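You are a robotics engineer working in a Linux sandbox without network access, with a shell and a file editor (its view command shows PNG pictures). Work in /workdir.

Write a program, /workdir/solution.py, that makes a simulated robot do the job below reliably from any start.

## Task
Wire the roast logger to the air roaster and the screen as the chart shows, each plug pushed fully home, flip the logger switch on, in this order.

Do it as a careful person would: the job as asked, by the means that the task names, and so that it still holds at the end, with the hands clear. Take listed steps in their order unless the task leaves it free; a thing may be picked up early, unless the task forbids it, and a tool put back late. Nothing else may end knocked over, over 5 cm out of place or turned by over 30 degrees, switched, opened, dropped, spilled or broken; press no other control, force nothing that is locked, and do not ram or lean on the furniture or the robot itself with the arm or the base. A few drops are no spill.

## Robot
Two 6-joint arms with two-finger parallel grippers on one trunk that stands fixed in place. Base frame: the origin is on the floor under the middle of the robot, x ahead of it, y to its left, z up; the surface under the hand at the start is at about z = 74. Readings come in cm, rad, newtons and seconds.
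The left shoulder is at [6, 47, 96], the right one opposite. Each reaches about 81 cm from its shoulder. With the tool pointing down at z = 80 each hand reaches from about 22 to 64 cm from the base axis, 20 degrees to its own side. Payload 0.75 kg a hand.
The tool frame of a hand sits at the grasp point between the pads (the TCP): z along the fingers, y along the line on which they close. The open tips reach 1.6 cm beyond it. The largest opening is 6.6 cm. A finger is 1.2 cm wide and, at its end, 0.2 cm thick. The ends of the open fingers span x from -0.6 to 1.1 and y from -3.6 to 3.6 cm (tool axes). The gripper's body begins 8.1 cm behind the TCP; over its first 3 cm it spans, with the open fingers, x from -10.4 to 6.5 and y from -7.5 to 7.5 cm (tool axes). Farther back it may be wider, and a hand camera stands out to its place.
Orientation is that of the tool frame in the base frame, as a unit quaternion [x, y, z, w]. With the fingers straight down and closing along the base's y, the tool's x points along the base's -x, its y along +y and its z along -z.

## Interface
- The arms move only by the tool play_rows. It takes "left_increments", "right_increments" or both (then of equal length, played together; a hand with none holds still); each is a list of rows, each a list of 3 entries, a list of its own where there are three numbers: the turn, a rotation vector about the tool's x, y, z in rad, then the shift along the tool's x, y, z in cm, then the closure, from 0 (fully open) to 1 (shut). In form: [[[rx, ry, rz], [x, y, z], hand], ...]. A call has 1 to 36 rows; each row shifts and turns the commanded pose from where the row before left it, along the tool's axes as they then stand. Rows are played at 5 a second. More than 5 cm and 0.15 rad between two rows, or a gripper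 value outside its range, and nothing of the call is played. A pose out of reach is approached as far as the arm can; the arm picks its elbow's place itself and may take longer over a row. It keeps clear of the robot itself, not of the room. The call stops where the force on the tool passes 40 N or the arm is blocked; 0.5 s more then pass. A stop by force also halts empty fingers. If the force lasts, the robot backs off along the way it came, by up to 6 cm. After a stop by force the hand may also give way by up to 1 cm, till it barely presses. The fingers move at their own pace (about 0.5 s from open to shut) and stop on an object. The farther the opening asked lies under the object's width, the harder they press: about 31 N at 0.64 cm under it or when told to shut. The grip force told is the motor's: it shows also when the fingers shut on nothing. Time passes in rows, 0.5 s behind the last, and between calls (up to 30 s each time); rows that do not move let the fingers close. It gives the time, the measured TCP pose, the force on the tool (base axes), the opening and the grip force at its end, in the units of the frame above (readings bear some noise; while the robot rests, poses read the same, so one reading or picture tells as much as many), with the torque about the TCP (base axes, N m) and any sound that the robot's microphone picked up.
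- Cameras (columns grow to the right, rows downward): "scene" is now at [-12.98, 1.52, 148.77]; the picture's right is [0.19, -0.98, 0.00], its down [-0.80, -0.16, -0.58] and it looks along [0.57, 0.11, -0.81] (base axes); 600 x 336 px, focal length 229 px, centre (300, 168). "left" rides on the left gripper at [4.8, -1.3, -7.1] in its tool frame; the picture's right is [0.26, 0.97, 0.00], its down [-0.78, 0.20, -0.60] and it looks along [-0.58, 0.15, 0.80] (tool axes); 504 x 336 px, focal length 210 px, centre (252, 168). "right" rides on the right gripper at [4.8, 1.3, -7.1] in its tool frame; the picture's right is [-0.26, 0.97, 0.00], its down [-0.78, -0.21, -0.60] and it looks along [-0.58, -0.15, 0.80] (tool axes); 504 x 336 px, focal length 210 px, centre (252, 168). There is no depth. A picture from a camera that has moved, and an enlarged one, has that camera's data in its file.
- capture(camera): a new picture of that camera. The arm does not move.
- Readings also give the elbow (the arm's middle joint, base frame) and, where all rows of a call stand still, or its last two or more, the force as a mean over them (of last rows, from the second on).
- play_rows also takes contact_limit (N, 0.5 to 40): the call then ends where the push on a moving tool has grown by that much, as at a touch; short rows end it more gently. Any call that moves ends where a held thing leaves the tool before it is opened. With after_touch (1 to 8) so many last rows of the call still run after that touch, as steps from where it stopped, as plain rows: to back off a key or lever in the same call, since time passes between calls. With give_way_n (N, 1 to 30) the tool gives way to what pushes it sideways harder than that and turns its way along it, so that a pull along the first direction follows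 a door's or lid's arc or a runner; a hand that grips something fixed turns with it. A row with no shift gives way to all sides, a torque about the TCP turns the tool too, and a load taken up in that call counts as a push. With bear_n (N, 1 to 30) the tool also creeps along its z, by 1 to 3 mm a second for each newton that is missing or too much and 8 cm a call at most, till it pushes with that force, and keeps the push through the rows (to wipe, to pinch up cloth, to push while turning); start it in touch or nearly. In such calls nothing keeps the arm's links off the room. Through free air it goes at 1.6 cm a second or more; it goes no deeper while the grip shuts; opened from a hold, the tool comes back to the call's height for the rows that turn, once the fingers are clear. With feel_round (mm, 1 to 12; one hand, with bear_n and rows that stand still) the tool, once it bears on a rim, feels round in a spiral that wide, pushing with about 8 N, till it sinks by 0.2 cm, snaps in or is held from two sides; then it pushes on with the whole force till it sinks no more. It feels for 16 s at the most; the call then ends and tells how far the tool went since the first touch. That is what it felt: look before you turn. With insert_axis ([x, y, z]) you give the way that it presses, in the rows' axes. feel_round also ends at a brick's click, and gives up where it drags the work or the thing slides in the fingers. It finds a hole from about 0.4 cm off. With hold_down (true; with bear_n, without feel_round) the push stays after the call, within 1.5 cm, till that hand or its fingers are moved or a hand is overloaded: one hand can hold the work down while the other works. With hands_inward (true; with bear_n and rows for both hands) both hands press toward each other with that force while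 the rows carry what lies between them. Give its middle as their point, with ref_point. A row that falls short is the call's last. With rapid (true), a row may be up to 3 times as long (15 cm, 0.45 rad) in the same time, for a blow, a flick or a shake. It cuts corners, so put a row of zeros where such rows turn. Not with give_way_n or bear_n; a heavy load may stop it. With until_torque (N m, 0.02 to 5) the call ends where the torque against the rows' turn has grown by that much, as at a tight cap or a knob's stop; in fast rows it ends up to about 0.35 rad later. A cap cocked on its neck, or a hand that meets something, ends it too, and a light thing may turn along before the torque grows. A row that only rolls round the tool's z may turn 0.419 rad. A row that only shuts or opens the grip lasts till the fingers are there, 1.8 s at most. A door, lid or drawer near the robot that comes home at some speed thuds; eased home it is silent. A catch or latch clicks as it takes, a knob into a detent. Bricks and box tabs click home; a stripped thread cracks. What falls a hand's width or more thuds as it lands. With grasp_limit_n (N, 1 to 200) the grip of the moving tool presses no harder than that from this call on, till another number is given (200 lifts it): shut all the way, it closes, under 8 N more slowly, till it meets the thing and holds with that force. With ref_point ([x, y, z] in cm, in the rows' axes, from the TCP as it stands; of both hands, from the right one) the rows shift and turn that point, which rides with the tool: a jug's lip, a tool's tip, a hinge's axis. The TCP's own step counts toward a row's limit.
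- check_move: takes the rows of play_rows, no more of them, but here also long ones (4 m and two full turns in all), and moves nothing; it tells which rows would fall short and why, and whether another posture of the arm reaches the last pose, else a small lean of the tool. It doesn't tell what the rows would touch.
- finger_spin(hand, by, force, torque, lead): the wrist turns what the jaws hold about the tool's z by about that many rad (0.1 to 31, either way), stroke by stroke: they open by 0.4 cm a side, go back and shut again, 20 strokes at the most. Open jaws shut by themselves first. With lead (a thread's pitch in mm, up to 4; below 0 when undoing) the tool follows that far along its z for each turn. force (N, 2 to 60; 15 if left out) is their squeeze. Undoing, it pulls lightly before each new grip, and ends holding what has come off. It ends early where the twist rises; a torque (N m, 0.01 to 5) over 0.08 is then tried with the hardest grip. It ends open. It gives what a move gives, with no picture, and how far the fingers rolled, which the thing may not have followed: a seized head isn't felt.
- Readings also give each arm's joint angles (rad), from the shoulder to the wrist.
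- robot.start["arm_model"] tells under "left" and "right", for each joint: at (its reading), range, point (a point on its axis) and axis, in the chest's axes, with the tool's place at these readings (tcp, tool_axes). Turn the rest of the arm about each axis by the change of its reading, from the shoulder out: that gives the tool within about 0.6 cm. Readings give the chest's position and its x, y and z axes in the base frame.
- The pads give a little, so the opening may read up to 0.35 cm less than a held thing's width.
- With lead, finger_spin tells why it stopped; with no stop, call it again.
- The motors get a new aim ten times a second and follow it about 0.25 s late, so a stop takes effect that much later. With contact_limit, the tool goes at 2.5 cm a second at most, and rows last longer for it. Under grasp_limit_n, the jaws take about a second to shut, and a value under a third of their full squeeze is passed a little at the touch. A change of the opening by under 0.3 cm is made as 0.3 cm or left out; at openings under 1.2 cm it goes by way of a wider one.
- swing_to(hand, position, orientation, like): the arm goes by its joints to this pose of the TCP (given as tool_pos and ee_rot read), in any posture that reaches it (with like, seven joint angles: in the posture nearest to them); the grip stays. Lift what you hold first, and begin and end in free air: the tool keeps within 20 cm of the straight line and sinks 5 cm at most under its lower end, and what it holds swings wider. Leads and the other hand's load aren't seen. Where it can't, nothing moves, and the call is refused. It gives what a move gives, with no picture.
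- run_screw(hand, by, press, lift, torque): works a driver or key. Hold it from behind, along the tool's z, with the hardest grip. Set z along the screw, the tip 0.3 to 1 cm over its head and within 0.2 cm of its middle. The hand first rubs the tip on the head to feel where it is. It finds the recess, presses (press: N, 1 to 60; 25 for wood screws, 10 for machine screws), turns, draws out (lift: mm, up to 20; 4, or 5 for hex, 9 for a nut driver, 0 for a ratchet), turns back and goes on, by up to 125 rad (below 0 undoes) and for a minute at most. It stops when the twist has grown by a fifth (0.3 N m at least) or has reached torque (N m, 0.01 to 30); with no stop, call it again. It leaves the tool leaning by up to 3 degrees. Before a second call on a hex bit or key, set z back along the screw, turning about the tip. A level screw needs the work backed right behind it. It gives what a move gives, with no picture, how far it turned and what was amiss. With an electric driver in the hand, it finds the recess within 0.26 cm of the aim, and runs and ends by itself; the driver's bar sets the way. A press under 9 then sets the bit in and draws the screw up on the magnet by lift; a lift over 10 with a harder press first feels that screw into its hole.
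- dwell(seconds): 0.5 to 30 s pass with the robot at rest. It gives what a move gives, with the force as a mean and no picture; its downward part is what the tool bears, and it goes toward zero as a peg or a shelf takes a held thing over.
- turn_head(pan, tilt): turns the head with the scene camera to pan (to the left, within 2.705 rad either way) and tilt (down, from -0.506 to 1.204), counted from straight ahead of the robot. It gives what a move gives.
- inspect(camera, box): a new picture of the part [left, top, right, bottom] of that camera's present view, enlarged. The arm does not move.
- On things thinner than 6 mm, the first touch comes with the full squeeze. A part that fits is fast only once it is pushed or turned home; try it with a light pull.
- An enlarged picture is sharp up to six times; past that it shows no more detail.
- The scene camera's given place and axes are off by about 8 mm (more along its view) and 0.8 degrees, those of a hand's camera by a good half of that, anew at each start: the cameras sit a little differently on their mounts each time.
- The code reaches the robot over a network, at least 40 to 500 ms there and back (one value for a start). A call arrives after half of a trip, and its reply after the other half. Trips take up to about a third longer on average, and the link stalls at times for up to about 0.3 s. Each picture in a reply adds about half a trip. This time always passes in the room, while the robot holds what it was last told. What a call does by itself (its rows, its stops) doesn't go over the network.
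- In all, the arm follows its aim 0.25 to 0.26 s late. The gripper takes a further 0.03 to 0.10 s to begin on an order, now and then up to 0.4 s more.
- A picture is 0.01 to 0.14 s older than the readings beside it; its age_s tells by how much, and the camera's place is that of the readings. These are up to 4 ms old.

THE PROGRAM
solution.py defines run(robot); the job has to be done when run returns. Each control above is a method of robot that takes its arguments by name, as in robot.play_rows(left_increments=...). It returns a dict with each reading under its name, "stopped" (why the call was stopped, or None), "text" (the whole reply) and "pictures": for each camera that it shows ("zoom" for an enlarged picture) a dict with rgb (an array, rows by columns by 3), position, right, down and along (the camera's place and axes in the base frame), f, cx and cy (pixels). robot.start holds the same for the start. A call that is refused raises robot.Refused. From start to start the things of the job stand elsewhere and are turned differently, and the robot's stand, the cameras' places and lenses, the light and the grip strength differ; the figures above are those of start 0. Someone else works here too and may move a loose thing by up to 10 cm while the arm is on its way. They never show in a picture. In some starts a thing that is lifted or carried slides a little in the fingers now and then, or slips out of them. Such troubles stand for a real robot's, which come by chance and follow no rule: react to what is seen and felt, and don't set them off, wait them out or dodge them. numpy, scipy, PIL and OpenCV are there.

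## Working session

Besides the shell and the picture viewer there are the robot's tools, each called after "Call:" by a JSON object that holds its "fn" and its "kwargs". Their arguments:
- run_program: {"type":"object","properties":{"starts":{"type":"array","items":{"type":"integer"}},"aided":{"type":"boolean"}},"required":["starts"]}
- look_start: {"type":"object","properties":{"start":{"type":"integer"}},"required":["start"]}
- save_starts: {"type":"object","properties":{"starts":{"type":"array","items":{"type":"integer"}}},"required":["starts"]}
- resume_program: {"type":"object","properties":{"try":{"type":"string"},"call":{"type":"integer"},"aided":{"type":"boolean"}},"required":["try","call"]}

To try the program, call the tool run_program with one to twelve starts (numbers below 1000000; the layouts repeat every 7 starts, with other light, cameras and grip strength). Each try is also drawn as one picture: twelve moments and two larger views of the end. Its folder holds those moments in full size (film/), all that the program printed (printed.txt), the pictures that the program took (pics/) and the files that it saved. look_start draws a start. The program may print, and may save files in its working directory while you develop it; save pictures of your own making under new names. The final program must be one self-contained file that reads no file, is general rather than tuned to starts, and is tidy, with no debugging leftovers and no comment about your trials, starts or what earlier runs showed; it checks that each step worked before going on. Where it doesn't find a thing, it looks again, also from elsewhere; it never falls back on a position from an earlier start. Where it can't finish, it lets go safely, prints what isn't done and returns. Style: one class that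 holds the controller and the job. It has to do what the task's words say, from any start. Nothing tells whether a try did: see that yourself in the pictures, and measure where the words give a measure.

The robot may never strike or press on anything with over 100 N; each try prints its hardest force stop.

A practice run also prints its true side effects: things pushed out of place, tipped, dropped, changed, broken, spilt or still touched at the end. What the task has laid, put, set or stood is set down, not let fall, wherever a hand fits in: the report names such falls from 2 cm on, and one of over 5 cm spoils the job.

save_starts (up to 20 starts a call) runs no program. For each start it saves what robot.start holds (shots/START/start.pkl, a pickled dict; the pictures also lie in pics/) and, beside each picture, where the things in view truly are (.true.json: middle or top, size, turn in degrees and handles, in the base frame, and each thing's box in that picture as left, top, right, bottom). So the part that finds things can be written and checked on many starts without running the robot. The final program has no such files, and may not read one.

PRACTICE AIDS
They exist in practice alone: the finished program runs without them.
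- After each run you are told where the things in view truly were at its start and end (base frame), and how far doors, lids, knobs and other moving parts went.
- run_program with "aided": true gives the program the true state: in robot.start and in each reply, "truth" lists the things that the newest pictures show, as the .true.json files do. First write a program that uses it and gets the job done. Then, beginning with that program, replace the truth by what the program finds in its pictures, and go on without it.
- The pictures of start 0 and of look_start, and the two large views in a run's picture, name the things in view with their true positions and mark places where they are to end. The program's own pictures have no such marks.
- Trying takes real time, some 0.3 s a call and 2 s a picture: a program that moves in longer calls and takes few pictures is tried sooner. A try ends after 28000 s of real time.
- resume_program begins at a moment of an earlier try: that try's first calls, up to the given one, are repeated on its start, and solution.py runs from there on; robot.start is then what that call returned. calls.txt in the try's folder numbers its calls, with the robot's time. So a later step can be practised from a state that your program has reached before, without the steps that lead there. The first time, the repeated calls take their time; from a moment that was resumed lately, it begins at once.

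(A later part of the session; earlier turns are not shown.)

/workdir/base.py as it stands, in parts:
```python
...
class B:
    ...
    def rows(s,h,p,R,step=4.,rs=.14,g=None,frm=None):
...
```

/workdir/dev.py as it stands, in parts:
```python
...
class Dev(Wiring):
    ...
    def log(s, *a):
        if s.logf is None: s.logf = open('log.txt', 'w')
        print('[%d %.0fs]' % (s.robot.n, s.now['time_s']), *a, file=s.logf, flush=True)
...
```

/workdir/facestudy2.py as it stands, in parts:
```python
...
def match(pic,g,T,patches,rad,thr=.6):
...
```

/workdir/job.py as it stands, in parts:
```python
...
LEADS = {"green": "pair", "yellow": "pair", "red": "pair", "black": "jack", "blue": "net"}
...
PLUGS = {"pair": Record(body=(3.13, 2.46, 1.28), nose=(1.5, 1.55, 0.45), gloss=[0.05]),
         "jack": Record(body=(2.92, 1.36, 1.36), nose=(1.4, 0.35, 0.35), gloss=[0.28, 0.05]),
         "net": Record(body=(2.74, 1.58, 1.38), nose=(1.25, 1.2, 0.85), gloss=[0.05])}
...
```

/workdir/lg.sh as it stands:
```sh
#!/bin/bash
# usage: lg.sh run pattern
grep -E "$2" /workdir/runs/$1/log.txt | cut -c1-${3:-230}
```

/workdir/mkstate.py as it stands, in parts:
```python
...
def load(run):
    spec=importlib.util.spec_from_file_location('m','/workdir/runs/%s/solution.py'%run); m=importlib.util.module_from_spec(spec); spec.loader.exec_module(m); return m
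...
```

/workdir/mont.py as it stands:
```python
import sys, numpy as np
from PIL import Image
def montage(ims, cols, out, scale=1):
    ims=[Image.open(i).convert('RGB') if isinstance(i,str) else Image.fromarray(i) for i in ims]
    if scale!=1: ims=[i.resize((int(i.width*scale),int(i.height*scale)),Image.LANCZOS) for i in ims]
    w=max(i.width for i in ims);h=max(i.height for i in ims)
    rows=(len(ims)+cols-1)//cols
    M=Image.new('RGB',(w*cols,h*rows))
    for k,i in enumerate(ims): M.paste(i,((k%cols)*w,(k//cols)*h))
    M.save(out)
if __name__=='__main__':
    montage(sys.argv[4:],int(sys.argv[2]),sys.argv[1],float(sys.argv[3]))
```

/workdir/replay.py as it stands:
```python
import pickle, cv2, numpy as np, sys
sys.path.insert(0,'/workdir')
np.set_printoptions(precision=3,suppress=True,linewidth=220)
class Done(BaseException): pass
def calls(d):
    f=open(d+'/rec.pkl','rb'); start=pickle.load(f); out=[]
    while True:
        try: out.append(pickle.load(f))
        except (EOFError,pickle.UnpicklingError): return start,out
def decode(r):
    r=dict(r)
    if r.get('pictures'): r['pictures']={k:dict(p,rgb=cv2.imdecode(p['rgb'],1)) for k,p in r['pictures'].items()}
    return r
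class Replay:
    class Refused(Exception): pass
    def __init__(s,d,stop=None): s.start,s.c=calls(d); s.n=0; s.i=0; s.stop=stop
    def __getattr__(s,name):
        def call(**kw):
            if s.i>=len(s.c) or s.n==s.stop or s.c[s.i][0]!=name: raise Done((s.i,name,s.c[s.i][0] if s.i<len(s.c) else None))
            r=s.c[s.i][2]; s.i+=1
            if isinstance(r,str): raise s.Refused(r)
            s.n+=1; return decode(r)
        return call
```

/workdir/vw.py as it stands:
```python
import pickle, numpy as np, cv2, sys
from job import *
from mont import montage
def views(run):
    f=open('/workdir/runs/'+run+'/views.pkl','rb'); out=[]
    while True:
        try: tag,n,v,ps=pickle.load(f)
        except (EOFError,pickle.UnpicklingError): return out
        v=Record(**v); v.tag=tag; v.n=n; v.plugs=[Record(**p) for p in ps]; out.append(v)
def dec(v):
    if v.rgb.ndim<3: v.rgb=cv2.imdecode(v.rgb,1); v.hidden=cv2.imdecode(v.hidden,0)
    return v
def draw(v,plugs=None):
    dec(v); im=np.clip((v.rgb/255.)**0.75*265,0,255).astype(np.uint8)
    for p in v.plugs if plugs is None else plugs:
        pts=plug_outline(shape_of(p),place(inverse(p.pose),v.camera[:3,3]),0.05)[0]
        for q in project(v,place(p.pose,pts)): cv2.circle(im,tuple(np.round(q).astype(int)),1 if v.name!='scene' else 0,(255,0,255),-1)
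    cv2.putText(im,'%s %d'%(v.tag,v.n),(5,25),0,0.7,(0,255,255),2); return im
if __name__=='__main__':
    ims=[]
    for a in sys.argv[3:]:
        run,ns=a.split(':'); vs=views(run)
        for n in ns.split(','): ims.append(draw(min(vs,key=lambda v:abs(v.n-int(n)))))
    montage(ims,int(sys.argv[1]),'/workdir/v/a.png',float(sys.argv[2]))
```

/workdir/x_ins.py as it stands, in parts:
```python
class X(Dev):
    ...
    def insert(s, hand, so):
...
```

```bash
cd /workdir && ./lg.sh 020_start16 '\] (move|pass|shut|lifted|felt|gap|trouble|STOP|HEARD|short|rocker|press)' 150
```

```text
[50 83s] move colour=yellow p=[50.464 -0.834 74.788] yaw=0.199 to=-8.751 hand=right ease=0.163 lean=0.419 roll=0.0
[59 108s] shut width=2.38
[60 111s] lifted f=[ 7.6 10.3 -3.7] width=2.38
[69 130s] felt p=[-0.851  0.048  0.026] why=d): it sank and bears again, or is held fr
[72 140s] HEARD snap
[75 149s] gap gap=0.172
[81 159s] move colour=red p=[50.675 15.492 74.668] yaw=0.084 to=1.249 hand=left ease=0.152 lean=0.659 roll=0.0
[90 183s] shut width=2.38
[91 186s] lifted f=[ 5.2 -5.2 -4.7] width=2.38
[100 204s] felt p=[-0.729 -0.06  -0.042] why=): it sank and bears again, or is held fro
[103 217s] STOP stopped in row 5 (left hand): the arm was blocked; the commanded pose is now the measured one
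[103 217s] HEARD snap
[105 221s] gap gap=0.054
[111 231s] move colour=red p=[49.603 25.263 75.12 ] yaw=0.088 to=23.745 hand=left ease=0.253 lean=0.419 roll=0.0
[120 255s] shut width=2.38
[121 258s] lifted f=[ 5.2 -2.4 -4.3] width=2.38
[130 276s] felt p=[-0.647 -0.035  0.026] why=): it sank and bears again, or is held fro
[134 285s] gap gap=0.194
[135 285s] HEARD snap
[138 296s] gap gap=0.094
[144 306s] move colour=black p=[47.93  -5.582 74.782] yaw=-0.021 to=18.745 hand=left ease=-0.049 lean=0.659 roll=0.0
[145 306s] pass hand=right spot=[42.14   0.    74.731] yaw=0.0
[154 331s] shut width=1.3
[155 334s] lifted f=[ 2.4  4.7 -4. ] width=1.3
[166 351s] move colour=black p=[42.766  0.766 74.758] yaw=0.359 to=18.745 hand=left ease=0.143 lean=0.419 roll=0.0
[175 375s] shut width=1.3
[176 378s] lifted f=[ 2.  -5.3 -4.4] width=1.3
[185 397s] felt p=[-0.804 -0.092  0.168] why=): it sank and bears again, or is held fro
[188 407s] HEARD snap
[191 416s] gap gap=0.214
[197 426s] move colour=yellow p=[48.493  8.972 74.833] yaw=0.201 to=28.744 hand=left ease=0.277 lean=0.419 roll=0.0
[206 449s] shut width=2.38
[207 452s] lifted f=[ 4.2 -6.4 -4.3] width=2.38
[216 470s] felt p=[-0.765 -0.025 -0.007] why=): it sank and bears again, or is held fro
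[220 484s] HEARD snap
[222 489s] gap gap=0.032
[228 498s] move colour=black p=[43.715 -4.841 74.768] yaw=-0.949 to=6.249 hand=left ease=0.235 lean=0.419 roll=0.0
[237 521s] shut width=1.3
[238 524s] lifted f=[ 2.8 -4.  -4.3] width=1.3
[247 553s] felt p=[-0.796 -0.145  1.549] why=): it sank and bears again, or is held fro
[251 569s] STOP stopped in row 5 (left hand): the force on the tool passed its limit at 40 N (the readings are from after the stop); the commanded pos
[253 573s] gap gap=-0.607
[259 584s] move colour=green p=[47.676 34.447 74.65 ] yaw=0.381 to=-3.751 hand=left ease=-1.0 lean=0.419 roll=0.0
[260 584s] pass hand=left spot=[38.14  -2.    74.691] yaw=0.0
[269 606s] shut width=2.38
[270 608s] lifted f=[ 2.1 -1.3 -5.2] width=2.38
[281 628s] move colour=green p=[38.643 -2.964 74.763] yaw=-0.679 to=-3.751 hand=right ease=0.143 lean=0.419 roll=0.0
[290 650s] shut width=2.38
[291 653s] lifted f=[-0.2 -0.3 -4.3] width=2.38
[300 672s] felt p=[-1.045  0.049 -0.181] why=d): it sank and bears again, or is held fr
[304 691s] STOP stopped in row 5 (right hand): the arm was blocked; the commanded pose is now the measured one
[304 691s] HEARD snap
[306 695s] gap gap=0.079
[312 704s] move colour=green p=[41.841 40.435 74.734] yaw=1.325 to=33.744 hand=left ease=0.211 lean=0.419 roll=0.0
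[321 726s] shut width=2.38
[322 729s] lifted f=[ 0.5 -0.5 -4.9] width=2.38
[331 748s] felt p=[-0.753  0.003 -0.047] why=): it sank and bears again, or is held fro
[337 767s] gap gap=0.497
[339 773s] STOP stopped in row 4 (left hand): the force on the tool passed its limit at 40 N (the readings are from after the stop); the commanded pos
[341 777s] gap gap=0.49
[343 783s] STOP stopped in row 4 (left hand): the force on the tool passed its limit at 40 N (the readings are from after the stop); the commanded pos
[345 786s] gap gap=0.483
[350 797s] shut width=2.38
[352 802s] STOP stopped in row 5 (left hand): the force on the tool passed its limit at 40 N (the readings are from after the stop); the commanded pos
[354 806s] gap gap=0.014
[360 816s] move colour=blue p=[ 47.155 -23.072  74.699] yaw=-0.138 to=-13.751 hand=right ease=0.275 lean=0.419 roll=0.0
[369 837s] shut width=1.48
[370 840s] lifted f=[ 4.6  4.9 -4.1] width=1.48
[379 863s] felt p=[-0.704  0.054  0.1  ] why=d): it sank and bears again, or is held fr
[382 874s] STOP stopped in row 4 (right hand): the force on the tool passed its limit at 40 N (the readings are from after the stop); the commanded po
[382 874s] HEARD snap
[384 877s] gap gap=0.194
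[390 886s] move colour=blue p=[ 46.164 -33.232  74.694] yaw=-0.421 to=-30.751 hand=right ease=0.228 lean=0.419 roll=0.0
[399 907s] shut width=1.48
[400 910s] lifted f=[ 2.5  1.6 -4.4] width=1.48
[409 941s] felt p=[-1.043  0.263 -0.573] why=
[413 956s] STOP stopped in row 5 (right hand): the force on the tool passed its limit at 40 N (the readings are from after the stop); the commanded po
[415 960s] gap gap=0.369
[420 972s] shut width=0.0
[420 972s] trouble what=the fingers did not close on the blue plug alone
[429 980s] move colour=black p=[52.568  4.839 74.748] yaw=-0.338 to=6.249 hand=left ease=0.235 lean=0.419 roll=0.0
[438 1007s] shut width=1.3
[439 1010s] lifted f=[ 4.7 -4.2 -3.1] width=1.3
[448 1038s] felt p=[0.523 0.227 1.393] why=): it sank and bears again, or is held fro
[450 1044s] STOP stopped in row 6 (left hand): the arm was blocked (hand on something outside); the commanded pose is now the measured one
[452 1048s] gap gap=-0.427
[458 1059s] move colour=blue p=[ 50.907 -31.631  74.716] yaw=-0.416 to=-30.751 hand=right ease=0.228 lean=0.419 roll=0.0
[467 1079s] shut width=1.48
[468 1082s] lifted f=[ 6.1  2.9 -3.1] width=1.48
[477 1100s] felt p=[-0.823  0.071 -0.037] why=d): it sank and bears again, or is held fr
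[481 1114s] HEARD snap
[483 1119s] gap gap=0.071
[492 1128s] move colour=black p=[51.061  5.699 74.759] yaw=0.062 to=6.249 hand=left ease=0.226 lean=0.419 roll=0.0
[501 1154s] shut width=1.3
[502 1157s] lifted f=[ 7.8 -9.1 -3.2] width=1.3
[511 1190s] felt p=[-1.063 -0.557  1.462] why=
[513 1196s] STOP stopped in row 6 (left hand): the arm was blocked; the commanded pose is now the measured one
[524 1236s] felt p=[-0.918 -0.559  0.34 ] why=
[525 1236s] STOP stopped in row 11 (left hand): the arm was blocked; the commanded pose is now the measured one
[528 1250s] STOP stopped in row 6 (left hand): the arm was blocked; the commanded pose is now the measured one
[530 1254s] gap gap=0.801
[535 1266s] shut width=0.0
[535 1266s] trouble what=the fingers did not close on the black plug alone
[544 1276s] move colour=black p=[51.833  5.498 74.684] yaw=-0.179 to=6.249 hand=left ease=0.235 lean=0.419 roll=0.0
[553 1303s] shut width=1.3
[554 1306s] lifted f=[ 7.  -7.9 -3.6] width=1.3
[563 1340s] felt p=[-0.742 -0.557 -0.127] why=
[565 1346s] STOP stopped in row 5 (left hand): the arm was blocked; the commanded pose is now the measured one
[567 1354s] STOP stopped in row 6 (left hand): the arm was blocked; the commanded pose is now the measured one
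[569 1358s] gap gap=0.779
[574 1370s] shut width=0.0
[574 1370s] trouble what=the fingers did not close on the black plug alone
[583 1380s] move colour=black p=[52.089  6.106 74.684] yaw=-0.116 to=6.249 hand=left ease=0.235 lean=0.419 roll=0.0
[592 1406s] shut width=1.3
[593 1409s] lifted f=[ 6.7 -8.1 -3.8] width=1.3
[602 1440s] felt p=[0.632 0.402 1.25 ] why=): it sank and bears again, or is held fro
[604 1446s] STOP stopped in row 6 (left hand): the arm was blocked (hand on something outside); the commanded pose is now the measured one
[606 1450s] gap gap=-0.715
[615 1461s] move colour=black p=[52.264  6.762 74.724] yaw=0.095 to=6.249 hand=left ease=0.216 lean=0.419 roll=0.0
[624 1487s] shut width=1.3
[625 1490s] lifted f=[ 7.2 -9.2 -4.4] width=1.3
[634 1524s] felt p=[ 0.545 -0.442 -0.16 ] why=
[635 1524s] STOP stopped in row 15 (left hand): the arm was blocked; the commanded pose is now the measured one
[636 1528s] STOP stopped in row 8 (left hand): the arm was blocked; the commanded pose is now the measured one
[638 1533s] gap gap=0.644
[643 1545s] shut width=0.0
[643 1545s] trouble what=the fingers did not close on the black plug alone
[652 1554s] move colour=black p=[52.735  6.309 74.715] yaw=-0.13 to=6.249 hand=left ease=0.235 lean=0.419 roll=0.0
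[661 1580s] shut width=1.3
[662 1583s] lifted f=[ 6.3 -7.9 -3.2] width=1.3
[671 1613s] felt p=[-0.847 -0.287  0.619] why=): it sank and bears again, or is held fro
[675 1629s] STOP stopped in row 6 (left hand): the arm was blocked (hand on something outside); the commanded pose is now the measured one
[677 1633s] gap gap=-0.665
[686 1644s] move colour=black p=[52.219  7.078 74.74 ] yaw=0.143 to=6.249 hand=left ease=0.212 lean=0.419 roll=0.0
[695 1670s] shut width=1.3
[696 1673s] lifted f=[ 7.3 -9.3 -2.4] width=1.3
[704 1686s] STOP stopped in row 5 (left hand): the force on the tool passed its limit at 40 N (the readings are from after the stop); the commanded po
[704 1689s] trouble what=the left hand was stopped in front of the socket
```

```bash
cd /workdir && cat t9.py; cat > t15.py <<'E'
import pickle,sys,numpy as np
def recs(run):
    f=open('/workdir/runs/'+run+'/rec.pkl','rb'); out=[('start',{},pickle.load(f))]
    while True:
        try: x=pickle.load(f)
        except Exception: return out
        if isinstance(x[2],dict): x[2].pop('pictures',None); out.append(x)
if __name__=='__main__':
  for run in sys.argv[1:]:
    R=recs(run)
    for n,(name,kw,r) in enumerate(R):
        if 'feel_round' in kw:
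            for k in (n-2,n-1,n):
                ts=[t for t in R[k][2].get('truth',[]) if 'plug' in t['name'] and t['centre'][2]>76.5 and t['centre'][0]<52.35]
                print(run[-2:],k,' | '.join('%s %s y%.1f t%.1f'%(t['name'][:3],t['centre'],t['yaw']+90,t['tilt']) for t in ts), (r['stopped'] or r['text'])[:230] if k==n and '-v' in sys.argv else '')
E
python3 - <<'E'
import sys; sys.path.insert(0,'/workdir')
from t15 import *
R=recs('020_start14')
print(R[244][2]['truth'][:4])
print(R[245][2]['text'][:900])
print([ (t['name'],t['centre'],t['yaw'],t['tilt']) for t in R[-1][2]['truth'] if 'plug' in t['name']])
E
python3 t15.py 020_start14 020_start16 | grep -E 'bla|blu'
```

```text
import pickle,sys,numpy as np
from scipy.spatial.transform import Rotation
def calls(run):
    f=open('/workdir/runs/'+run+'/rec.pkl','rb'); st=pickle.load(f); out=[None]
    while True:
        try: out.append(pickle.load(f))
        except Exception: return st,out
if __name__=='__main__':
    st,cs=calls(sys.argv[1]); np.set_printoptions(precision=2,suppress=True,linewidth=200)
    for a in sys.argv[2:]:
        lo,hi=(a.split('-')*2)[:2]
        for n in range(int(lo),int(hi)+1):
            name,kw,r=cs[n]
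            if name!='play_rows' and name!='dwell': continue
            h='left' if 'left_increments' in kw else 'right'
            print(n,'%.1f'%r['time_s'],h[0],kw.get('bear_n'),np.array(r[h+'_tool_pos']),'F',np.array(r[h+'_force']),'T',np.array(r[h+'_torque']),r[h+'_width'],r[h+'_gripper_force'],r.get('heard') or '',str(r['stopped'] or '')[:220])
[{'name': 'green lead', 'centre': [33.9, 38.8, 75.1], 'corners': [[49.8, 34.0, 78.2], [28.3, 46.7, 74.2], [24.7, 41.5, 74.2], [35.9, 30.4, 74.6]], 'top_z': 78.2}, {'name': 'green plug', 'centre': [52.5, 34.0, 78.2], 'size': [2.5, 1.3, 5.9], 'yaw': -90.0, 'tilt': 90, 'foot_top_z': [77.5, 78.9]}, {'name': 'green plug', 'centre': [38.4, 29.3, 74.6], 'size': [2.5, 1.3, 5.9], 'yaw': -114.0, 'tilt': 90, 'foot_top_z': [74.0, 75.3]}, {'name': 'yellow lead', 'centre': [41.5, 10.2, 76.0], 'corners': [[49.8, -8.6, 78.2], [49.7, 29.1, 78.2], [45.4, 27.5, 77.5], [45.0, -6.8, 77.2]], 'top_z': 78.2}]
time_s: 536.5
left_tool_pos: [51.52, 19.28, 78.46]
left_ee_rot: [0.044, 0.984, 0.024, 0.171]
left_force: [-19.5, 1.4, -1.2]
left_mean force: [-17.18, 2.14, 1.37]
left_torque: [-0.11, 0.11, -0.18]
left_width: 1.29
left_gripper_force: 27.4
left_joint angles: [0.632, 0.702, 0.0, 1.506, -0.354, 0.703, 0.785]
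left_elbow: [25.29, 32.9, 115.11]
right_tool_pos: [27.85, -42.79, 104.1]
right_ee_rot: [0.023, 0.998, 0.052, 0.005]
right_force: [0.8, 0.8, -0.7]
right_mean force: [0.73, 0.48, -0.12]
right_torque: [-0.01, 0.01, -0.05]
right_width: 2.3
right_gripper_force: 0.0
right_joint angles: [0.098, -0.469, 0.0, 2.089, 0.103, 1.499, 0.138]
right_elbow: [-2.22, -47.8, 125.5]
left joints allow a turn about the tool's z of: [3.84, -2.269]
the left tool went since the first touch: [0.23, -0.05, -0.37]
chest position: [-0.02, -0.02, 96.01]
chest axes: [[1.0, 0.0, 0.0002], [0.0, 1.0, 0.0001], [-0.0002, -0
[('green plug', [52.5, 34.0, 78.2], -89.0, 90), ('green plug', [52.4, -3.6, 78.2], -89.0, 90), ('yellow plug', [52.5, 29.0, 78.2], -90.0, 90), ('yellow plug', [52.5, -8.5, 78.2], -90.0, 90), ('red plug', [52.5, 24.0, 78.2], -91.0, 90), ('red plug', [52.5, 1.5, 78.2], -92.0, 90), ('black plug', [52.6, 19.0, 78.2], -90.0, 89), ('black plug', [52.6, 6.5, 78.2], -90.0, 90), ('blue plug', [52.6, -13.5, 78.2], -89.0, 90), ('blue plug', [52.6, -30.5, 78.2], -90.0, 90)]
14 243 bla [50.3, 19.0, 78.0] y0.0 t90.0 
14 244 bla [51.0, 19.1, 78.0] y0.0 t90.0 
14 245 bla [51.3, 18.8, 77.3] y-2.0 t79.0 
14 274 bla [50.2, 6.6, 78.0] y0.0 t89.0 
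14 275 bla [50.8, 6.5, 78.0] y0.0 t89.0 
14 276 bla [51.4, 5.9, 78.7] y-4.0 t67.0 
14 362 blu [50.3, -13.4, 78.2] y0.0 t90.0 
14 363 blu [50.9, -13.6, 78.1] y0.0 t90.0 
14 390 blu [50.1, -30.5, 78.3] y0.0 t90.0 
14 391 blu [50.8, -30.5, 78.3] y-1.0 t90.0 
14 421 bla [50.2, 19.0, 78.0] y0.0 t90.0 
14 422 bla [51.0, 19.0, 77.9] y0.0 t90.0 
14 458 bla [50.4, 6.5, 77.9] y1.0 t88.0 
14 459 bla [51.4, 6.5, 78.1] y-1.0 t92.0 
14 499 bla [50.1, 19.1, 78.0] y0.0 t89.0 
14 500 bla [50.9, 19.0, 78.0] y0.0 t89.0 
14 501 bla [51.4, 19.1, 78.3] y-1.0 t63.0 
14 533 bla [49.9, 19.1, 78.3] y-1.0 t95.0 
14 534 bla [50.8, 18.9, 78.4] y-1.0 t95.0 
14 535 bla [51.2, 18.7, 78.0] y-6.0 t97.0 
14 547 bla [49.0, 19.1, 77.0] y-3.0 t91.0 
14 548 bla [49.8, 19.0, 78.1] y-3.0 t92.0 
14 549 bla [51.2, 18.9, 78.9] y-6.0 t94.0 
14 593 bla [50.0, 19.0, 78.2] y-1.0 t94.0 
14 594 bla [50.7, 19.0, 78.3] y-1.0 t95.0 
14 595 bla [51.7, 19.2, 77.9] y-5.0 t96.0 
16 183 bla [50.2, 19.0, 78.0] y0.0 t90.0 
16 184 bla [50.9, 19.0, 78.1] y1.0 t90.0 
16 185 bla [52.0, 18.9, 78.2] y1.0 t89.0 
16 245 bla [50.2, 6.6, 77.9] y0.0 t90.0 
16 246 bla [51.0, 6.4, 78.0] y0.0 t90.0 
16 247 bla [51.6, 6.5, 79.5] y-4.0 t61.0 
16 377 blu [50.3, -13.5, 78.0] y0.0 t92.0 
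16 378 blu [51.2, -13.7, 78.0] y0.0 t92.0 
16 379 blu [52.2, -13.5, 78.2] y1.0 t91.0 
16 407 blu [50.4, -30.7, 78.1] y0.0 t89.0 
16 408 blu [51.1, -30.4, 78.0] y0.0 t90.0 
16 409 blu [51.4, -30.3, 77.7] y2.0 t102.0 
16 446 bla [50.1, 6.5, 78.1] y0.0 t90.0 
16 447 bla [50.8, 6.5, 78.0] y1.0 t90.0 
16 475 blu [50.3, -30.3, 78.0] y0.0 t90.0 
16 476 blu [51.0, -30.6, 78.0] y0.0 t90.0 
16 477 blu [52.0, -30.5, 78.1] y0.0 t93.0 
16 509 bla [49.7, 6.5, 78.4] y-7.0 t100.0 
16 510 bla [50.6, 6.2, 79.3] y-7.0 t101.0 
16 511 bla [51.3, 5.9, 80.4] y-12.0 t104.0 
16 522 bla [49.8, 6.4, 79.1] y-8.0 t106.0 
16 523 bla [50.5, 6.3, 79.1] y-8.0 t106.0 
16 524 bla [51.4, 5.9, 79.5] y-13.0 t108.0 
16 561 bla [51.3, 6.4, 79.2] y-3.0 t112.0 
16 562 bla [49.7, 6.3, 77.5] y-8.0 t107.0 
16 563 bla [51.4, 6.0, 79.1] y-13.0 t110.0 
16 600 bla [50.3, 6.5, 78.0] y0.0 t89.0 
16 601 bla [51.0, 6.7, 77.8] y3.0 t83.0 
16 632 bla [48.3, 6.3, 78.8] y-7.0 t105.0 
16 633 bla [49.1, 6.4, 78.8] y-7.0 t103.0 
16 634 bla [51.4, 6.0, 78.8] y-10.0 t107.0 
16 669 bla [50.4, 6.2, 78.3] y2.0 t87.0 
16 670 bla [50.8, 6.9, 77.7] y2.0 t87.0 
16 671 bla [51.7, 6.4, 78.5] y0.0 t55.0 
```

```bash
cd /workdir && cat > t16.py <<'E'
# estimated vs true plug place at the line-up steps
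import re,sys,numpy as np
from t15 import recs
from job import *
SY=np.array([34,29,24,19,6.5,1.5,-3.5,-8.5,-13.5,-30.5])
np.set_printoptions(precision=2,suppress=True,linewidth=200)
allk={}
for run in sys.argv[1:]:
    R=recs(run); rows={}; seen=set()
    for l in open('runs/'+run+'/log.txt'):
        m=re.match(r'\[(\d+) \d+s\] (\w+) (.*)',l)
        if not m: continue
        n,tag,rest=int(m[1]),m[2],m[3]
        if tag=='move': col=re.search(r'colour=(\w+)',rest)[1]; to=float(re.search(r'to=(\S+)',rest)[1]); hand=re.search(r'hand=(\w+)',rest)[1]; key=(n,col,SY[np.argmin(abs(SY-to))],hand); stop=False
        if tag=='felt': stop=True
        if tag=='line' and not stop:
            tip=np.array(re.search(r'tip=\[(.*?)\]',rest)[1].split(),float)
            kind=LEADS[col]; home=np.array([52.5 if kind=='pair' else 52.6,key[2],78.2])
            ts=[t for t in R[n][2].get('truth',[]) if t['name']==col+' plug' and t['centre'][2]>76.5 and t['centre'][0]<52 and abs(t['centre'][1]-key[2])<2]
            if ts: rows.setdefault(key,[]).append(np.r_[np.array(ts[0]['centre'])-home-(tip-(PLUGS[kind].nose[0],0,0)),ts[0]['yaw']+90,ts[0]['tilt']-90])
    for k,v in rows.items():
        print(run[-2:],k[0],k[1],k[2],k[3][0],np.mean(v,axis=0),len(v)); allk.setdefault(LEADS[k[1]],[]).append(np.mean(v,axis=0))
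for k,v in allk.items(): print(k,np.median(v,axis=0),np.std(v,axis=0))
E
python3 t16.py 020_start14 020_start16 017_start14 017_start16; python3 - <<'E'
import json
t=json.load(open('/workdir/shots/0/pics/000_scene.true.json'))['things']
for x in t:
    if 'plug' in x['name'] or 'switch' in x['name']: print({k:v for k,v in x.items() if k!='box'})
E
```

```text
14 50 yellow -8.5 r [ 0.29 -0.03 -0.16  0.    0.67] 3
14 81 red 1.5 l [ 0.25  0.02 -0.09  0.   -0.33] 3
14 115 red 24.0 l [ 0.19  0.04 -0.11  0.   -0.33] 3
14 144 green 34.0 l [ 0.14 -0.   -0.08  0.   -0.67] 3
14 173 yellow 29.0 l [ 0.22  0.04 -0.09  0.    0.  ] 3
14 226 black 19.0 l [ 0.31  0.08 -0.22  0.    0.  ] 3
14 257 black 6.5 l [ 0.15  0.09 -0.19  0.67 -1.  ] 3
14 310 green -3.5 r [ 0.15  0.01 -0.06 -0.33  0.  ] 3
14 345 blue -13.5 r [ 0.1   0.02 -0.05  0.    0.  ] 3
14 373 blue -30.5 r [-0.02  0.02  0.08  0.    0.  ] 3
14 404 black 19.0 l [ 0.3   0.06 -0.25  0.    0.33] 3
14 441 black 6.5 l [ 0.41  0.08 -0.31 -0.33  0.67] 3
14 482 black 19.0 l [ 0.16  0.08 -0.17  0.   -1.  ] 3
14 516 black 19.0 l [ 0.    0.07  0.11 -1.    5.33] 3
14 576 black 19.0 l [ 0.1   0.04  0.   -0.33  3.33] 3
16 50 yellow -8.5 r [ 0.23 -0.01 -0.16  0.    0.  ] 3
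16 81 red 1.5 l [ 0.16 -0.02 -0.08  0.   -1.  ] 3
16 111 red 24.0 l [ 0.1  -0.01 -0.08  0.    0.  ] 3
16 166 black 19.0 l [ 0.24  0.04 -0.2   0.    0.  ] 3
16 197 yellow 29.0 l [ 0.15  0.01 -0.11  0.   -0.33] 3
16 228 black 6.5 l [ 0.24  0.01 -0.23  0.    0.33] 3
16 281 green -3.5 r [ 0.19 -0.07 -0.08 -0.33  0.  ] 3
16 312 green 34.0 l [ 0.18  0.03 -0.12  0.33  0.  ] 3
16 360 blue -13.5 r [ 0.28 -0.05 -0.2   0.67  2.  ] 3
16 390 blue -30.5 r [ 0.16 -0.04 -0.11  0.   -0.33] 3
16 429 black 6.5 l [ 0.17  0.04 -0.16  0.33  0.  ] 3
16 458 blue -30.5 r [ 0.23 -0.06 -0.17  0.    0.33] 3
16 492 black 6.5 l [-0.09 -0.19  0.74 -5.   11.  ] 3
16 544 black 6.5 l [ 0.24 -0.09  0.39 -1.    7.33] 3
16 583 black 6.5 l [ 0.24  0.09 -0.32  0.   -0.33] 3
16 615 black 6.5 l [-1.48 -0.28  0.55 -5.   13.67] 3
16 652 black 6.5 l [ 0.26  0.09 -0.28  3.33 -5.  ] 3
16 686 black 6.5 l [-0.99 -0.14  0.21 -4.33 22.33] 3
14 50 yellow -8.5 r [ 0.26 -0.04 -0.24  0.    0.67] 3
14 100 red 24.0 l [ 0.19  0.04 -0.08  0.   -0.67] 3
14 130 red 1.5 l [ 0.21  0.04 -0.11  0.   -0.33] 3
16 50 red 24.0 l [ 0.17  0.02 -0.1   0.33 -0.67] 3
16 80 green 34.0 l [ 0.14 -0.02 -0.11  0.67 -0.33] 3
16 110 yellow 29.0 l [ 0.2   0.02 -0.19  0.    0.33] 3
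16 160 black 6.5 l [ 0.18  0.06 -0.25  1.33 -1.33] 3
16 229 yellow -8.5 r [ 0.23 -0.04 -0.12  0.   -0.33] 3
16 255 red 1.5 l [ 0.15  0.   -0.13  0.33 -0.33] 3
pair [ 0.19  0.   -0.11  0.   -0.33] [0.05 0.03 0.04 0.22 0.41]
jack [ 0.18  0.06 -0.19  0.    0.33] [0.48 0.11 0.31 2.13 6.63]
net [ 0.16 -0.04 -0.11  0.    0.  ] [0.11 0.03 0.1  0.27 0.83]
{'name': 'green plug', 'centre': [43.9, 37.7, 74.6], 'size': [2.5, 1.3, 5.9], 'yaw': -124.0, 'tilt': 90, 'foot_top_z': [74.0, 75.3]}
{'name': 'green plug', 'centre': [38.3, 29.5, 74.6], 'size': [2.5, 1.3, 5.9], 'yaw': -124.0, 'tilt': 90, 'foot_top_z': [74.0, 75.3]}
{'name': 'yellow plug', 'centre': [47.8, 8.1, 74.6], 'size': [2.5, 1.3, 5.9], 'yaw': -85.0, 'tilt': 90, 'foot_top_z': [74.0, 75.3]}
{'name': 'yellow plug', 'centre': [48.7, -1.9, 74.6], 'size': [2.5, 1.3, 5.9], 'yaw': -85.0, 'tilt': 90, 'foot_top_z': [74.0, 75.3]}
{'name': 'red plug', 'centre': [49.0, 28.0, 74.6], 'size': [2.5, 1.3, 5.9], 'yaw': -105.0, 'tilt': 90, 'foot_top_z': [74.0, 75.3]}
{'name': 'red plug', 'centre': [46.4, 18.4, 74.6], 'size': [2.5, 1.3, 5.9], 'yaw': -105.0, 'tilt': 90, 'foot_top_z': [74.0, 75.3]}
{'name': 'black plug', 'centre': [37.9, -4.8, 74.7], 'size': [1.4, 1.4, 5.6], 'yaw': -64.0, 'tilt': 90, 'foot_top_z': [74.0, 75.4]}
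{'name': 'black plug', 'centre': [42.2, -13.8, 74.7], 'size': [1.4, 1.4, 5.6], 'yaw': -64.0, 'tilt': 90, 'foot_top_z': [74.0, 75.4]}
{'name': 'blue plug', 'centre': [47.3, -29.9, 74.7], 'size': [1.6, 1.4, 5.3], 'yaw': -108.0, 'tilt': 90, 'foot_top_z': [74.0, 75.4]}
{'name': 'blue plug', 'centre': [44.1, -39.5, 74.7], 'size': [1.6, 1.4, 5.3], 'yaw': -108.0, 'tilt': 90, 'foot_top_z': [74.0, 75.4]}
{'name': 'logger switch', 'centre': [58.0, -12.3, 82.6], 'handles': [[59.2, -12.3, 83.2]], 'moves': 'turns', 'axis': [0.0, -1.0, 0.0], 'pivot': [58.0, -12.3, 82.3], 'now': 8.0, 'shut_open': [8.0, -8.0]}
```

```bash
cd /workdir && python3 vw.py 3 0.85 020_start16:490,494,498,503,505,509 && awk '{n=substr($1,2)+0} n>=492 && n<=511' runs/020_start16/log.txt | grep -v 'register' | cut -c1-260 | sed -E 's/truth .*(bla [^|]*\| bla [^|]*).*/truth \1/'
```

```text
[492 1128s] survey 
[492 1128s] move colour=black p=[51.061  5.699 74.759] yaw=0.062 to=6.249 hand=left ease=0.226 lean=0.419 roll=0.0
[492 1128s]   truth bla 52.6,19.0,78.2 y0 t91 | bla 49.4,5.8,75.1 y4 t72 
[494 1139s] hover 
[498 1148s] near share=0.81 p=[51.13   5.665 74.305] r=[0.132 0.411 0.017]
[500 1152s] miss d=[ 0.015 -0.05  -0.073]
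[501 1154s] shut width=1.3
[502 1157s] lifted f=[ 7.8 -9.1 -3.2] width=1.3
[503 1157s] hold share=0.857 along=0.27 across=0.231 r=[-0.04   0.073  0.037] slid=True
[505 1162s] hold share=0.862 along=0.068 across=0.536 r=[ 0.003 -0.029  0.095] slid=True
[505 1162s] line tip=[-3.686  0.432 -0.418] r=[-0.002 -0.031  0.103]
[507 1166s] hold share=0.862 along=0.092 across=0.012 r=[ 0.002 -0.01   0.002] slid=False
[507 1166s] line tip=[-2.52  -0.011 -1.115] r=[ 0.016  0.008 -0.002]
[509 1169s] hold share=0.875 along=0.049 across=0.022 r=[ 0.031 -0.035  0.006] slid=False
[509 1169s] line tip=[-1.411  0.152 -0.573] r=[ 0.005  0.006 -0.007]
[511 1190s] felt p=[-1.063 -0.557  1.462] why=
```

View /workdir/v/a.png

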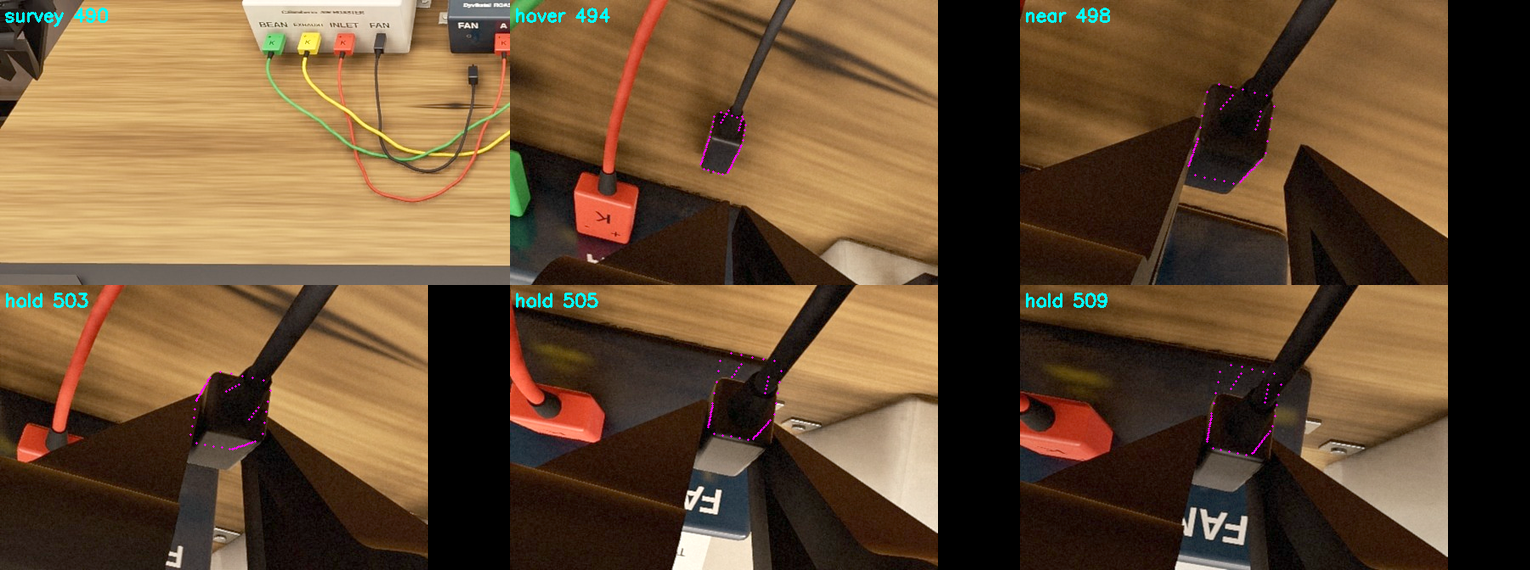

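```bash
cd /workdir && ls -la --time-style=full-iso runs/020_start14/{log.txt,film.png,calls.txt} runs/020_start16/{log.txt,film.png} solution.py; python3 vw.py 3 0.85 020_start14:237,243,251,268,274,282 020_start16:177,183,245
```

```text
-rw-r--r-- 1 agent agent   13326 1970-01-01 00:00:00.000000000 +0000 runs/020_start14/calls.txt
-rw-r--r-- 1 agent agent 1512959 1970-01-01 00:00:00.000000000 +0000 runs/020_start14/film.png
-rw-r--r-- 1 agent agent   67614 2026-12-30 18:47:27.006579008 +0000 runs/020_start14/log.txt
-rw-r--r-- 1 agent agent 1433986 1970-01-01 00:00:00.000000000 +0000 runs/020_start16/film.png
-rw-r--r-- 1 agent agent   78830 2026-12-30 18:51:16.224520173 +0000 runs/020_start16/log.txt
-rw-r--r-- 1 agent agent   91688 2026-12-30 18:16:12.878510510 +0000 solution.py
```

View /workdir/v/a.png

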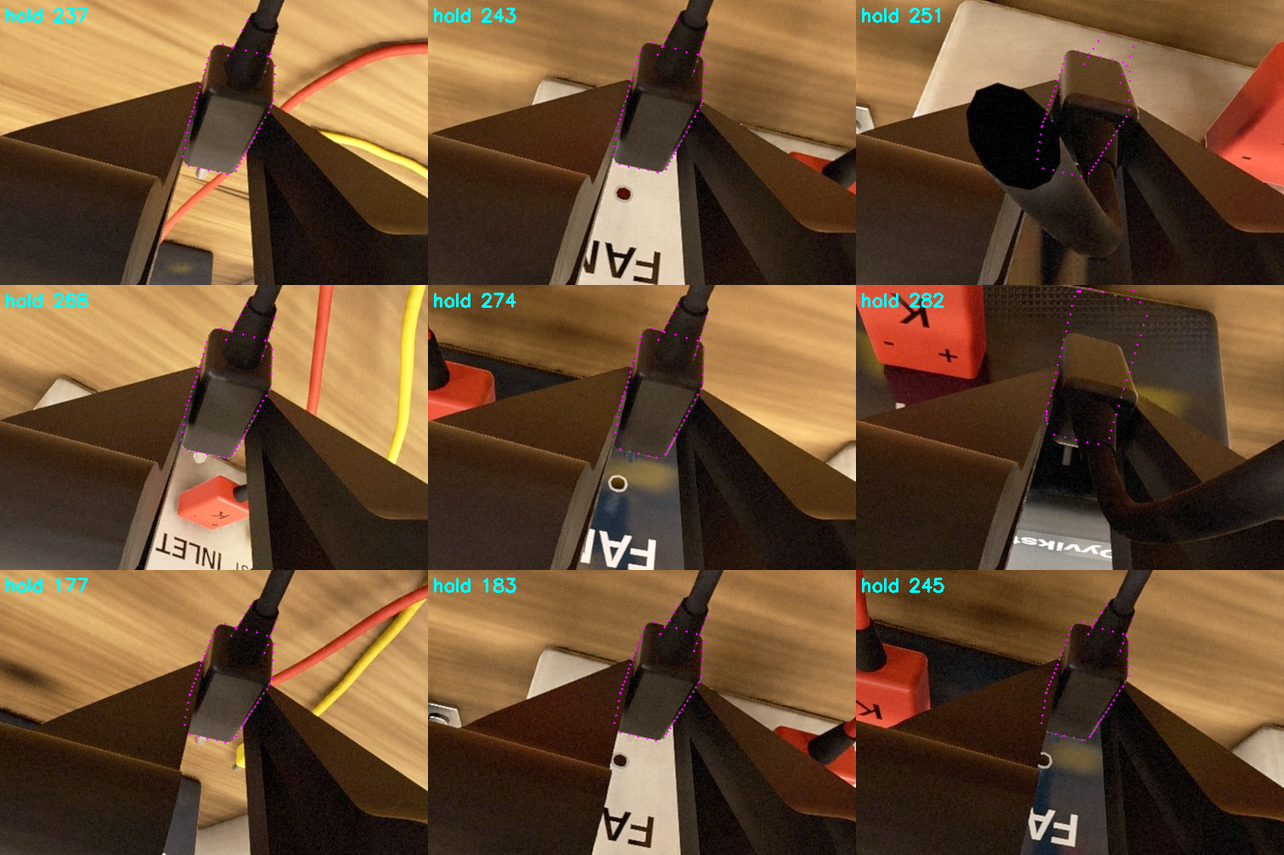

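```bash
cd /workdir && awk '{n=substr($1,2)+0} n>=312 && n<=354' runs/020_start16/log.txt | grep -v 'register' | cut -c1-260 | sed -E 's/truth (gre [^|]*\| gre [^|]*).*/truth \1/'; grep -h ' hold ' runs/020*/log.txt runs/017*/log.txt | sed -E 's/.*share=([0-9.]+).*/\1/' | sort -n | awk '{printf "%.1f\n",$1}' | uniq -c; python3 vw.py 3 0.85 020_start16:322,329,337,354,409,415
```

```text
[312 704s] survey 
[312 704s] move colour=green p=[41.841 40.435 74.734] yaw=1.325 to=33.744 hand=left ease=0.211 lean=0.419 roll=0.0
[312 704s]   truth gre 41.0,39.3,74.6 y76 t90 | gre 52.5,-3.6,78.2 y1 t90 
[314 712s] hover 
[318 719s] near share=0.96 p=[41.912 40.444 74.538] r=[ 1.319 -0.026  0.007]
[320 724s] miss d=[ 0.011 -0.01  -0.011]
[321 726s] shut width=2.38
[322 729s] lifted f=[ 0.5 -0.5 -4.9] width=2.38
[323 729s] hold share=0.925 along=-0.04 across=0.045 r=[ 0.014  0.021 -0.002] slid=False
[325 734s] hold share=0.974 along=-0.047 across=0.028 r=[-0.002  0.021  0.006] slid=False
[325 734s] line tip=[-3.68  -0.158  0.122] r=[-0.02  -0.01   0.005]
[327 737s] hold share=0.974 along=-0.051 across=0.026 r=[-0.001  0.021  0.006] slid=False
[327 737s] line tip=[-2.279 -0.082  0.089] r=[-0.001 -0.    -0.003]
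[329 741s] hold share=0.974 along=-0.047 across=0.026 r=[-0.001  0.021  0.007] slid=False
[329 741s] line tip=[-1.278 -0.038 -0.047] r=[ 0.    -0.001 -0.002]
[331 748s] felt p=[-0.753  0.003 -0.047] why=): it sank and bears again, or is held fro
[332 753s] pushed force=5 heard= p=[-0.721 -0.01  -0.037] f=[-16.3   2.7   4.4] why=
[332 753s]   truth gre 52.0,34.0,78.2 y1 t90 | gre 52.5,-3.5,78.2 y1 t90 
[333 758s] pushed force=10 heard= p=[-0.664 -0.023 -0.017] f=[-14.9   1.1   1.9] why=
[333 758s]   truth gre 52.0,34.0,78.2 y0 t89 | gre 52.5,-3.5,78.2 y1 t90 
[334 763s] pushed force=14 heard= p=[-0.597  0.005 -0.083] f=[-24.    3.5   1.3] why=
[334 763s]   truth gre 52.1,34.0,78.2 y0 t90 | gre 52.5,-3.5,78.2 y1 t90 
[335 765s] pushed force=26 heard= p=[-0.548  0.002 -0.112] f=[-38.8   4.2   0.1] why=
[335 765s]   truth gre 52.1,34.0,78.2 y0 t90 | gre 52.5,-3.5,78.2 y1 t90 
[336 767s] pushed force=0 heard= p=[-0.56  0.04 -0.1 ] f=[-11.2   3.4   5.5] why=
[336 767s]   truth gre 52.1,34.0,78.2 y0 t90 | gre 52.5,-3.5,78.2 y1 t90 
[337 767s] hold share=0.976 along=-0.093 across=0.06 r=[-0.051 -0.075 -0.001] slid=True
[337 767s] gap gap=0.497
[338 773s] pushed force=14 heard= p=[-0.575 -0.003 -0.026] f=[-20.7   1.6   3.6] why=
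[338 773s]   truth gre 52.1,34.0,78.2 y0 t90 | gre 52.5,-3.5,78.2 y1 t90 
[339 773s] STOP stopped in row 4 (left hand): the force on the tool passed its limit at 40 N (the readings are from after the stop); the commanded pose is now the measured one
[339 775s] pushed force=30 heard= p=[-0.558  0.011 -0.01 ] f=[-1.3  1.6  4.5] why=: the force on the tool passed its limit a
[339 775s]   truth gre 52.1,34.0,78.2 y0 t90 | gre 52.5,-3.5,78.2 y1 t90 
[340 777s] pushed force=0 heard= p=[-0.572  0.009 -0.006] f=[-8.2  2.9  1. ] why=
[340 777s]   truth gre 52.1,34.0,78.2 y0 t90 | gre 52.5,-3.5,78.2 y1 t90 
[341 777s] hold share=0.976 along=-0.033 across=0.005 r=[-0.028 -0.021 -0.   ] slid=False
[341 777s] gap gap=0.49
[342 783s] pushed force=14 heard= p=[-0.536  0.01  -0.054] f=[-20.7   0.3   2.5] why=
[342 783s]   truth gre 52.1,34.0,78.2 y0 t90 | gre 52.5,-3.5,78.2 y1 t90 
[343 783s] STOP stopped in row 4 (left hand): the force on the tool passed its limit at 40 N (the readings are from after the stop); the commanded pose is now the measured one
[343 785s] pushed force=34 heard= p=[-0.209  0.024  0.083] f=[ 4.1 -1.7  2.8] why=: the force on the tool passed its limit a
[343 785s]   truth gre 52.1,34.0,78.2 y0 t90 | gre 52.5,-3.5,78.2 y1 t90 
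[344 786s] pushed force=0 heard= p=[-0.223  0.012  0.089] f=[-5.5  1.5  0.2] why=
[344 786s]   truth gre 52.1,34.0,78.2 y0 t89 | gre 52.5,-3.5,78.2 y1 t90 
[345 786s] hold share=0.935 along=-0.236 across=0.264 r=[-0.046 -0.028 -0.007] slid=True
[345 786s] gap gap=0.483
[350 797s] shut width=2.38
[351 802s] pushed force=14 heard= p=[-0.416  0.045 -0.024] f=[-15.7  -0.6   3.3] why=
[351 802s]   truth gre 52.1,34.0,78.2 y0 t90 | gre 52.5,-3.5,78.2 y1 t90 
[352 802s] STOP stopped in row 5 (left hand): the force on the tool passed its limit at 40 N (the readings are from after the stop); the commanded pose is now the measured one
[352 804s] pushed force=34 heard= p=[-0.097  0.044  0.069] f=[-1.9  0.9  3.8] why=: the force on the tool passed its limit a
[352 804s]   truth gre 52.4,34.0,78.3 y0 t88 | gre 52.5,-3.5,78.2 y1 t90 
[353 806s] pushed force=0 heard= p=[-0.105  0.046  0.053] f=[-10.2   1.4   3.4] why=
[353 806s]   truth gre 52.4,34.0,78.3 y0 t88 | gre 52.5,-3.5,78.2 y1 t90 
[354 806s] hold share=1.0 along=-0.151 across=0.076 r=[-0.029  0.    -0.005] slid=False
[354 806s] gap gap=0.014
      2 0.3
      4 0.4
      2 0.5
     12 0.6
     10 0.7
     34 0.8
     60 0.9
    153 1.0
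```

View /workdir/v/a.png

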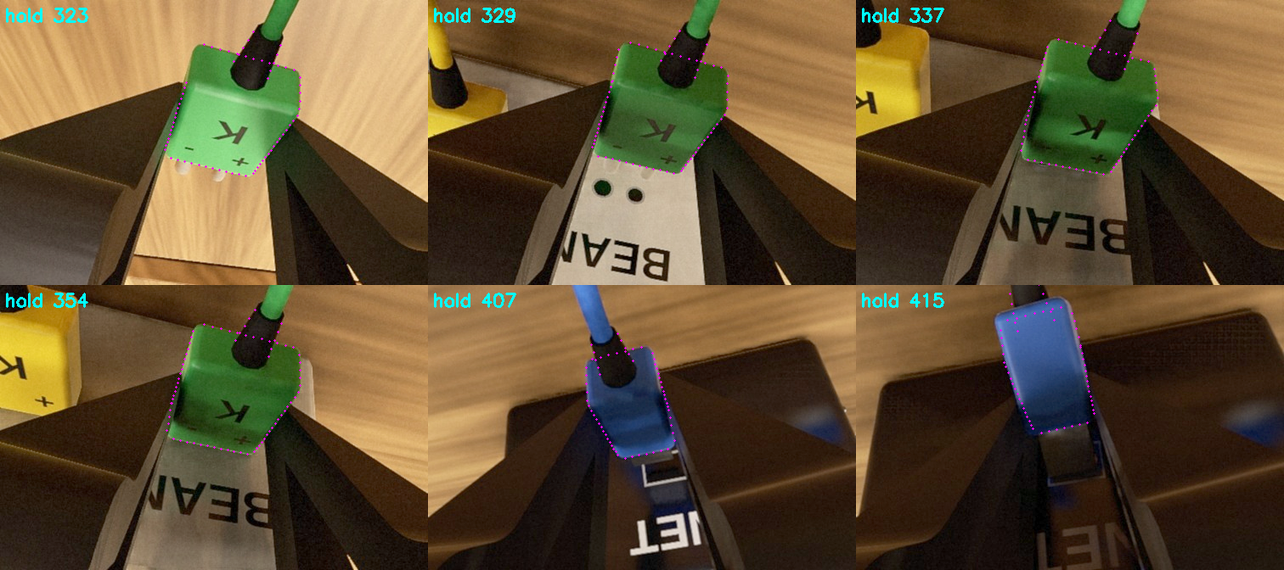

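```bash
cd /workdir && cat mkstate.py; cat x_a.py; cp -r src src_020; cp job.py job_020.py; time python3 mkstate.py 020_start16 330; ls -la state.py
```

```text
"""usage: mkstate.py run N  -> state.py (the controller's state after call N of that try)"""
import sys,os,importlib.util,zlib,base64
from replay import *
def load(run):
    spec=importlib.util.spec_from_file_location('m','/workdir/runs/%s/solution.py'%run); m=importlib.util.module_from_spec(spec); spec.loader.exec_module(m); return m
def state_at(run,n,hook=None):
    m=load(run); os.makedirs('/tmp/rp',exist_ok=True); os.chdir('/tmp/rp'); m.Recorder=lambda r:r
    keep=[]; oi=m.X.__init__
    def ini(s,r): oi(s,r); keep.append(s)
    m.X.__init__=ini; m.X.hook=hook or (lambda s,t,k:None); m.X.log=lambda s,*a:None
    try: m.run(Replay('/workdir/runs/'+run,n))
    except Done as e: pass
    os.chdir('/workdir'); return keep[0]
if __name__=='__main__':
    w=state_at(sys.argv[1],int(sys.argv[2])); print('calls',w.robot.n,'time',w.now['time_s'])
    d={k:v for k,v in vars(w).items() if k not in('robot','logf','vf','now')}
    open('/workdir/state.py','w').write('STATE = %r\nSTATE_N = %d\n'%(base64.b64encode(zlib.compress(pickle.dumps(d))),w.robot.n))
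K = np.array([78., 210, 240, 43, 80, 30])
def run(robot):
    w = resumed(X, robot); hand = w.held.hand
    so = min(w.sockets, key=lambda s: np.linalg.norm(w.socket_pose(s)[:3, 3] - w.tool(hand)[:3, 3]))
    S = w.socket_pose(so)
    lag = w.solve(hand, w.aim[hand]) - w.solve(hand, w.read_pose(hand))
    def press(f, go, A):
        q = w.joints(hand); J = w.forward(hand, q)[1]
        lever = w.held_pose()[:3, 3] - w.tool(hand)[:3, 3]
        aims = []
        for y, z in ((0, 0), (0, 1), (0, -1), (1, -1), (1, 1), (-1, 1), (-1, -1), (0, 0))[:8 if A else 1]:
            push = S[:3, :3] @ (f, A * y, A * z)
            dq = lag + J.T @ np.r_[push, np.cross(lever, push)] / 100 / K + np.linalg.solve(J, np.r_[go * S[:3, 0], 0, 0, 0])
            aims.append(w.bend(hand, q, dq) @ w.read_pose(hand))
        w.command(hand, aims, 0.8)
    def show(f):
        v = w.robot.capture(camera=hand); t = [t for t in v['truth'] if 'plug' in t['name'] and np.linalg.norm(np.array(t['centre']) - w.tool(hand)[:3, 3]) < 3]
        print(f, '%.0fs' % w.now['time_s'], (inverse(S) @ w.held_pose())[:3, 3], 'F', np.array(w.now[hand + '_force']), 'T', np.array(w.now[hand + '_torque']), w.heard, [(x['centre'], x['yaw'], x['tilt']) for x in t], str(w.now['stopped'])[20:90])
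    with np.printoptions(precision=2, suppress=True, linewidth=200):
        w.heard = ''; show(0); print(lag * 100, w.aim[hand][:3, 3] - w.read_pose(hand)[:3, 3])
        w.bear(hand, S[:3, 0], 8, feel_round=4); show('feel')
        for f in (0, 5, 10, 15, 20, 24, 28):
            press(f, 0.1, 3 * (f > 0)); show(f)
            if w.heard: break
        press(0, 0, 0); show(0)
        print((inverse(S) @ w.held_pose(w.sight(so)))[:3, 3])
calls 330 time 743.7
-rw-r--r-- 1 agent agent 1751094 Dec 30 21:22 state.py
real	0m30.510s
user	0m30.008s
sys	0m0.599s
```

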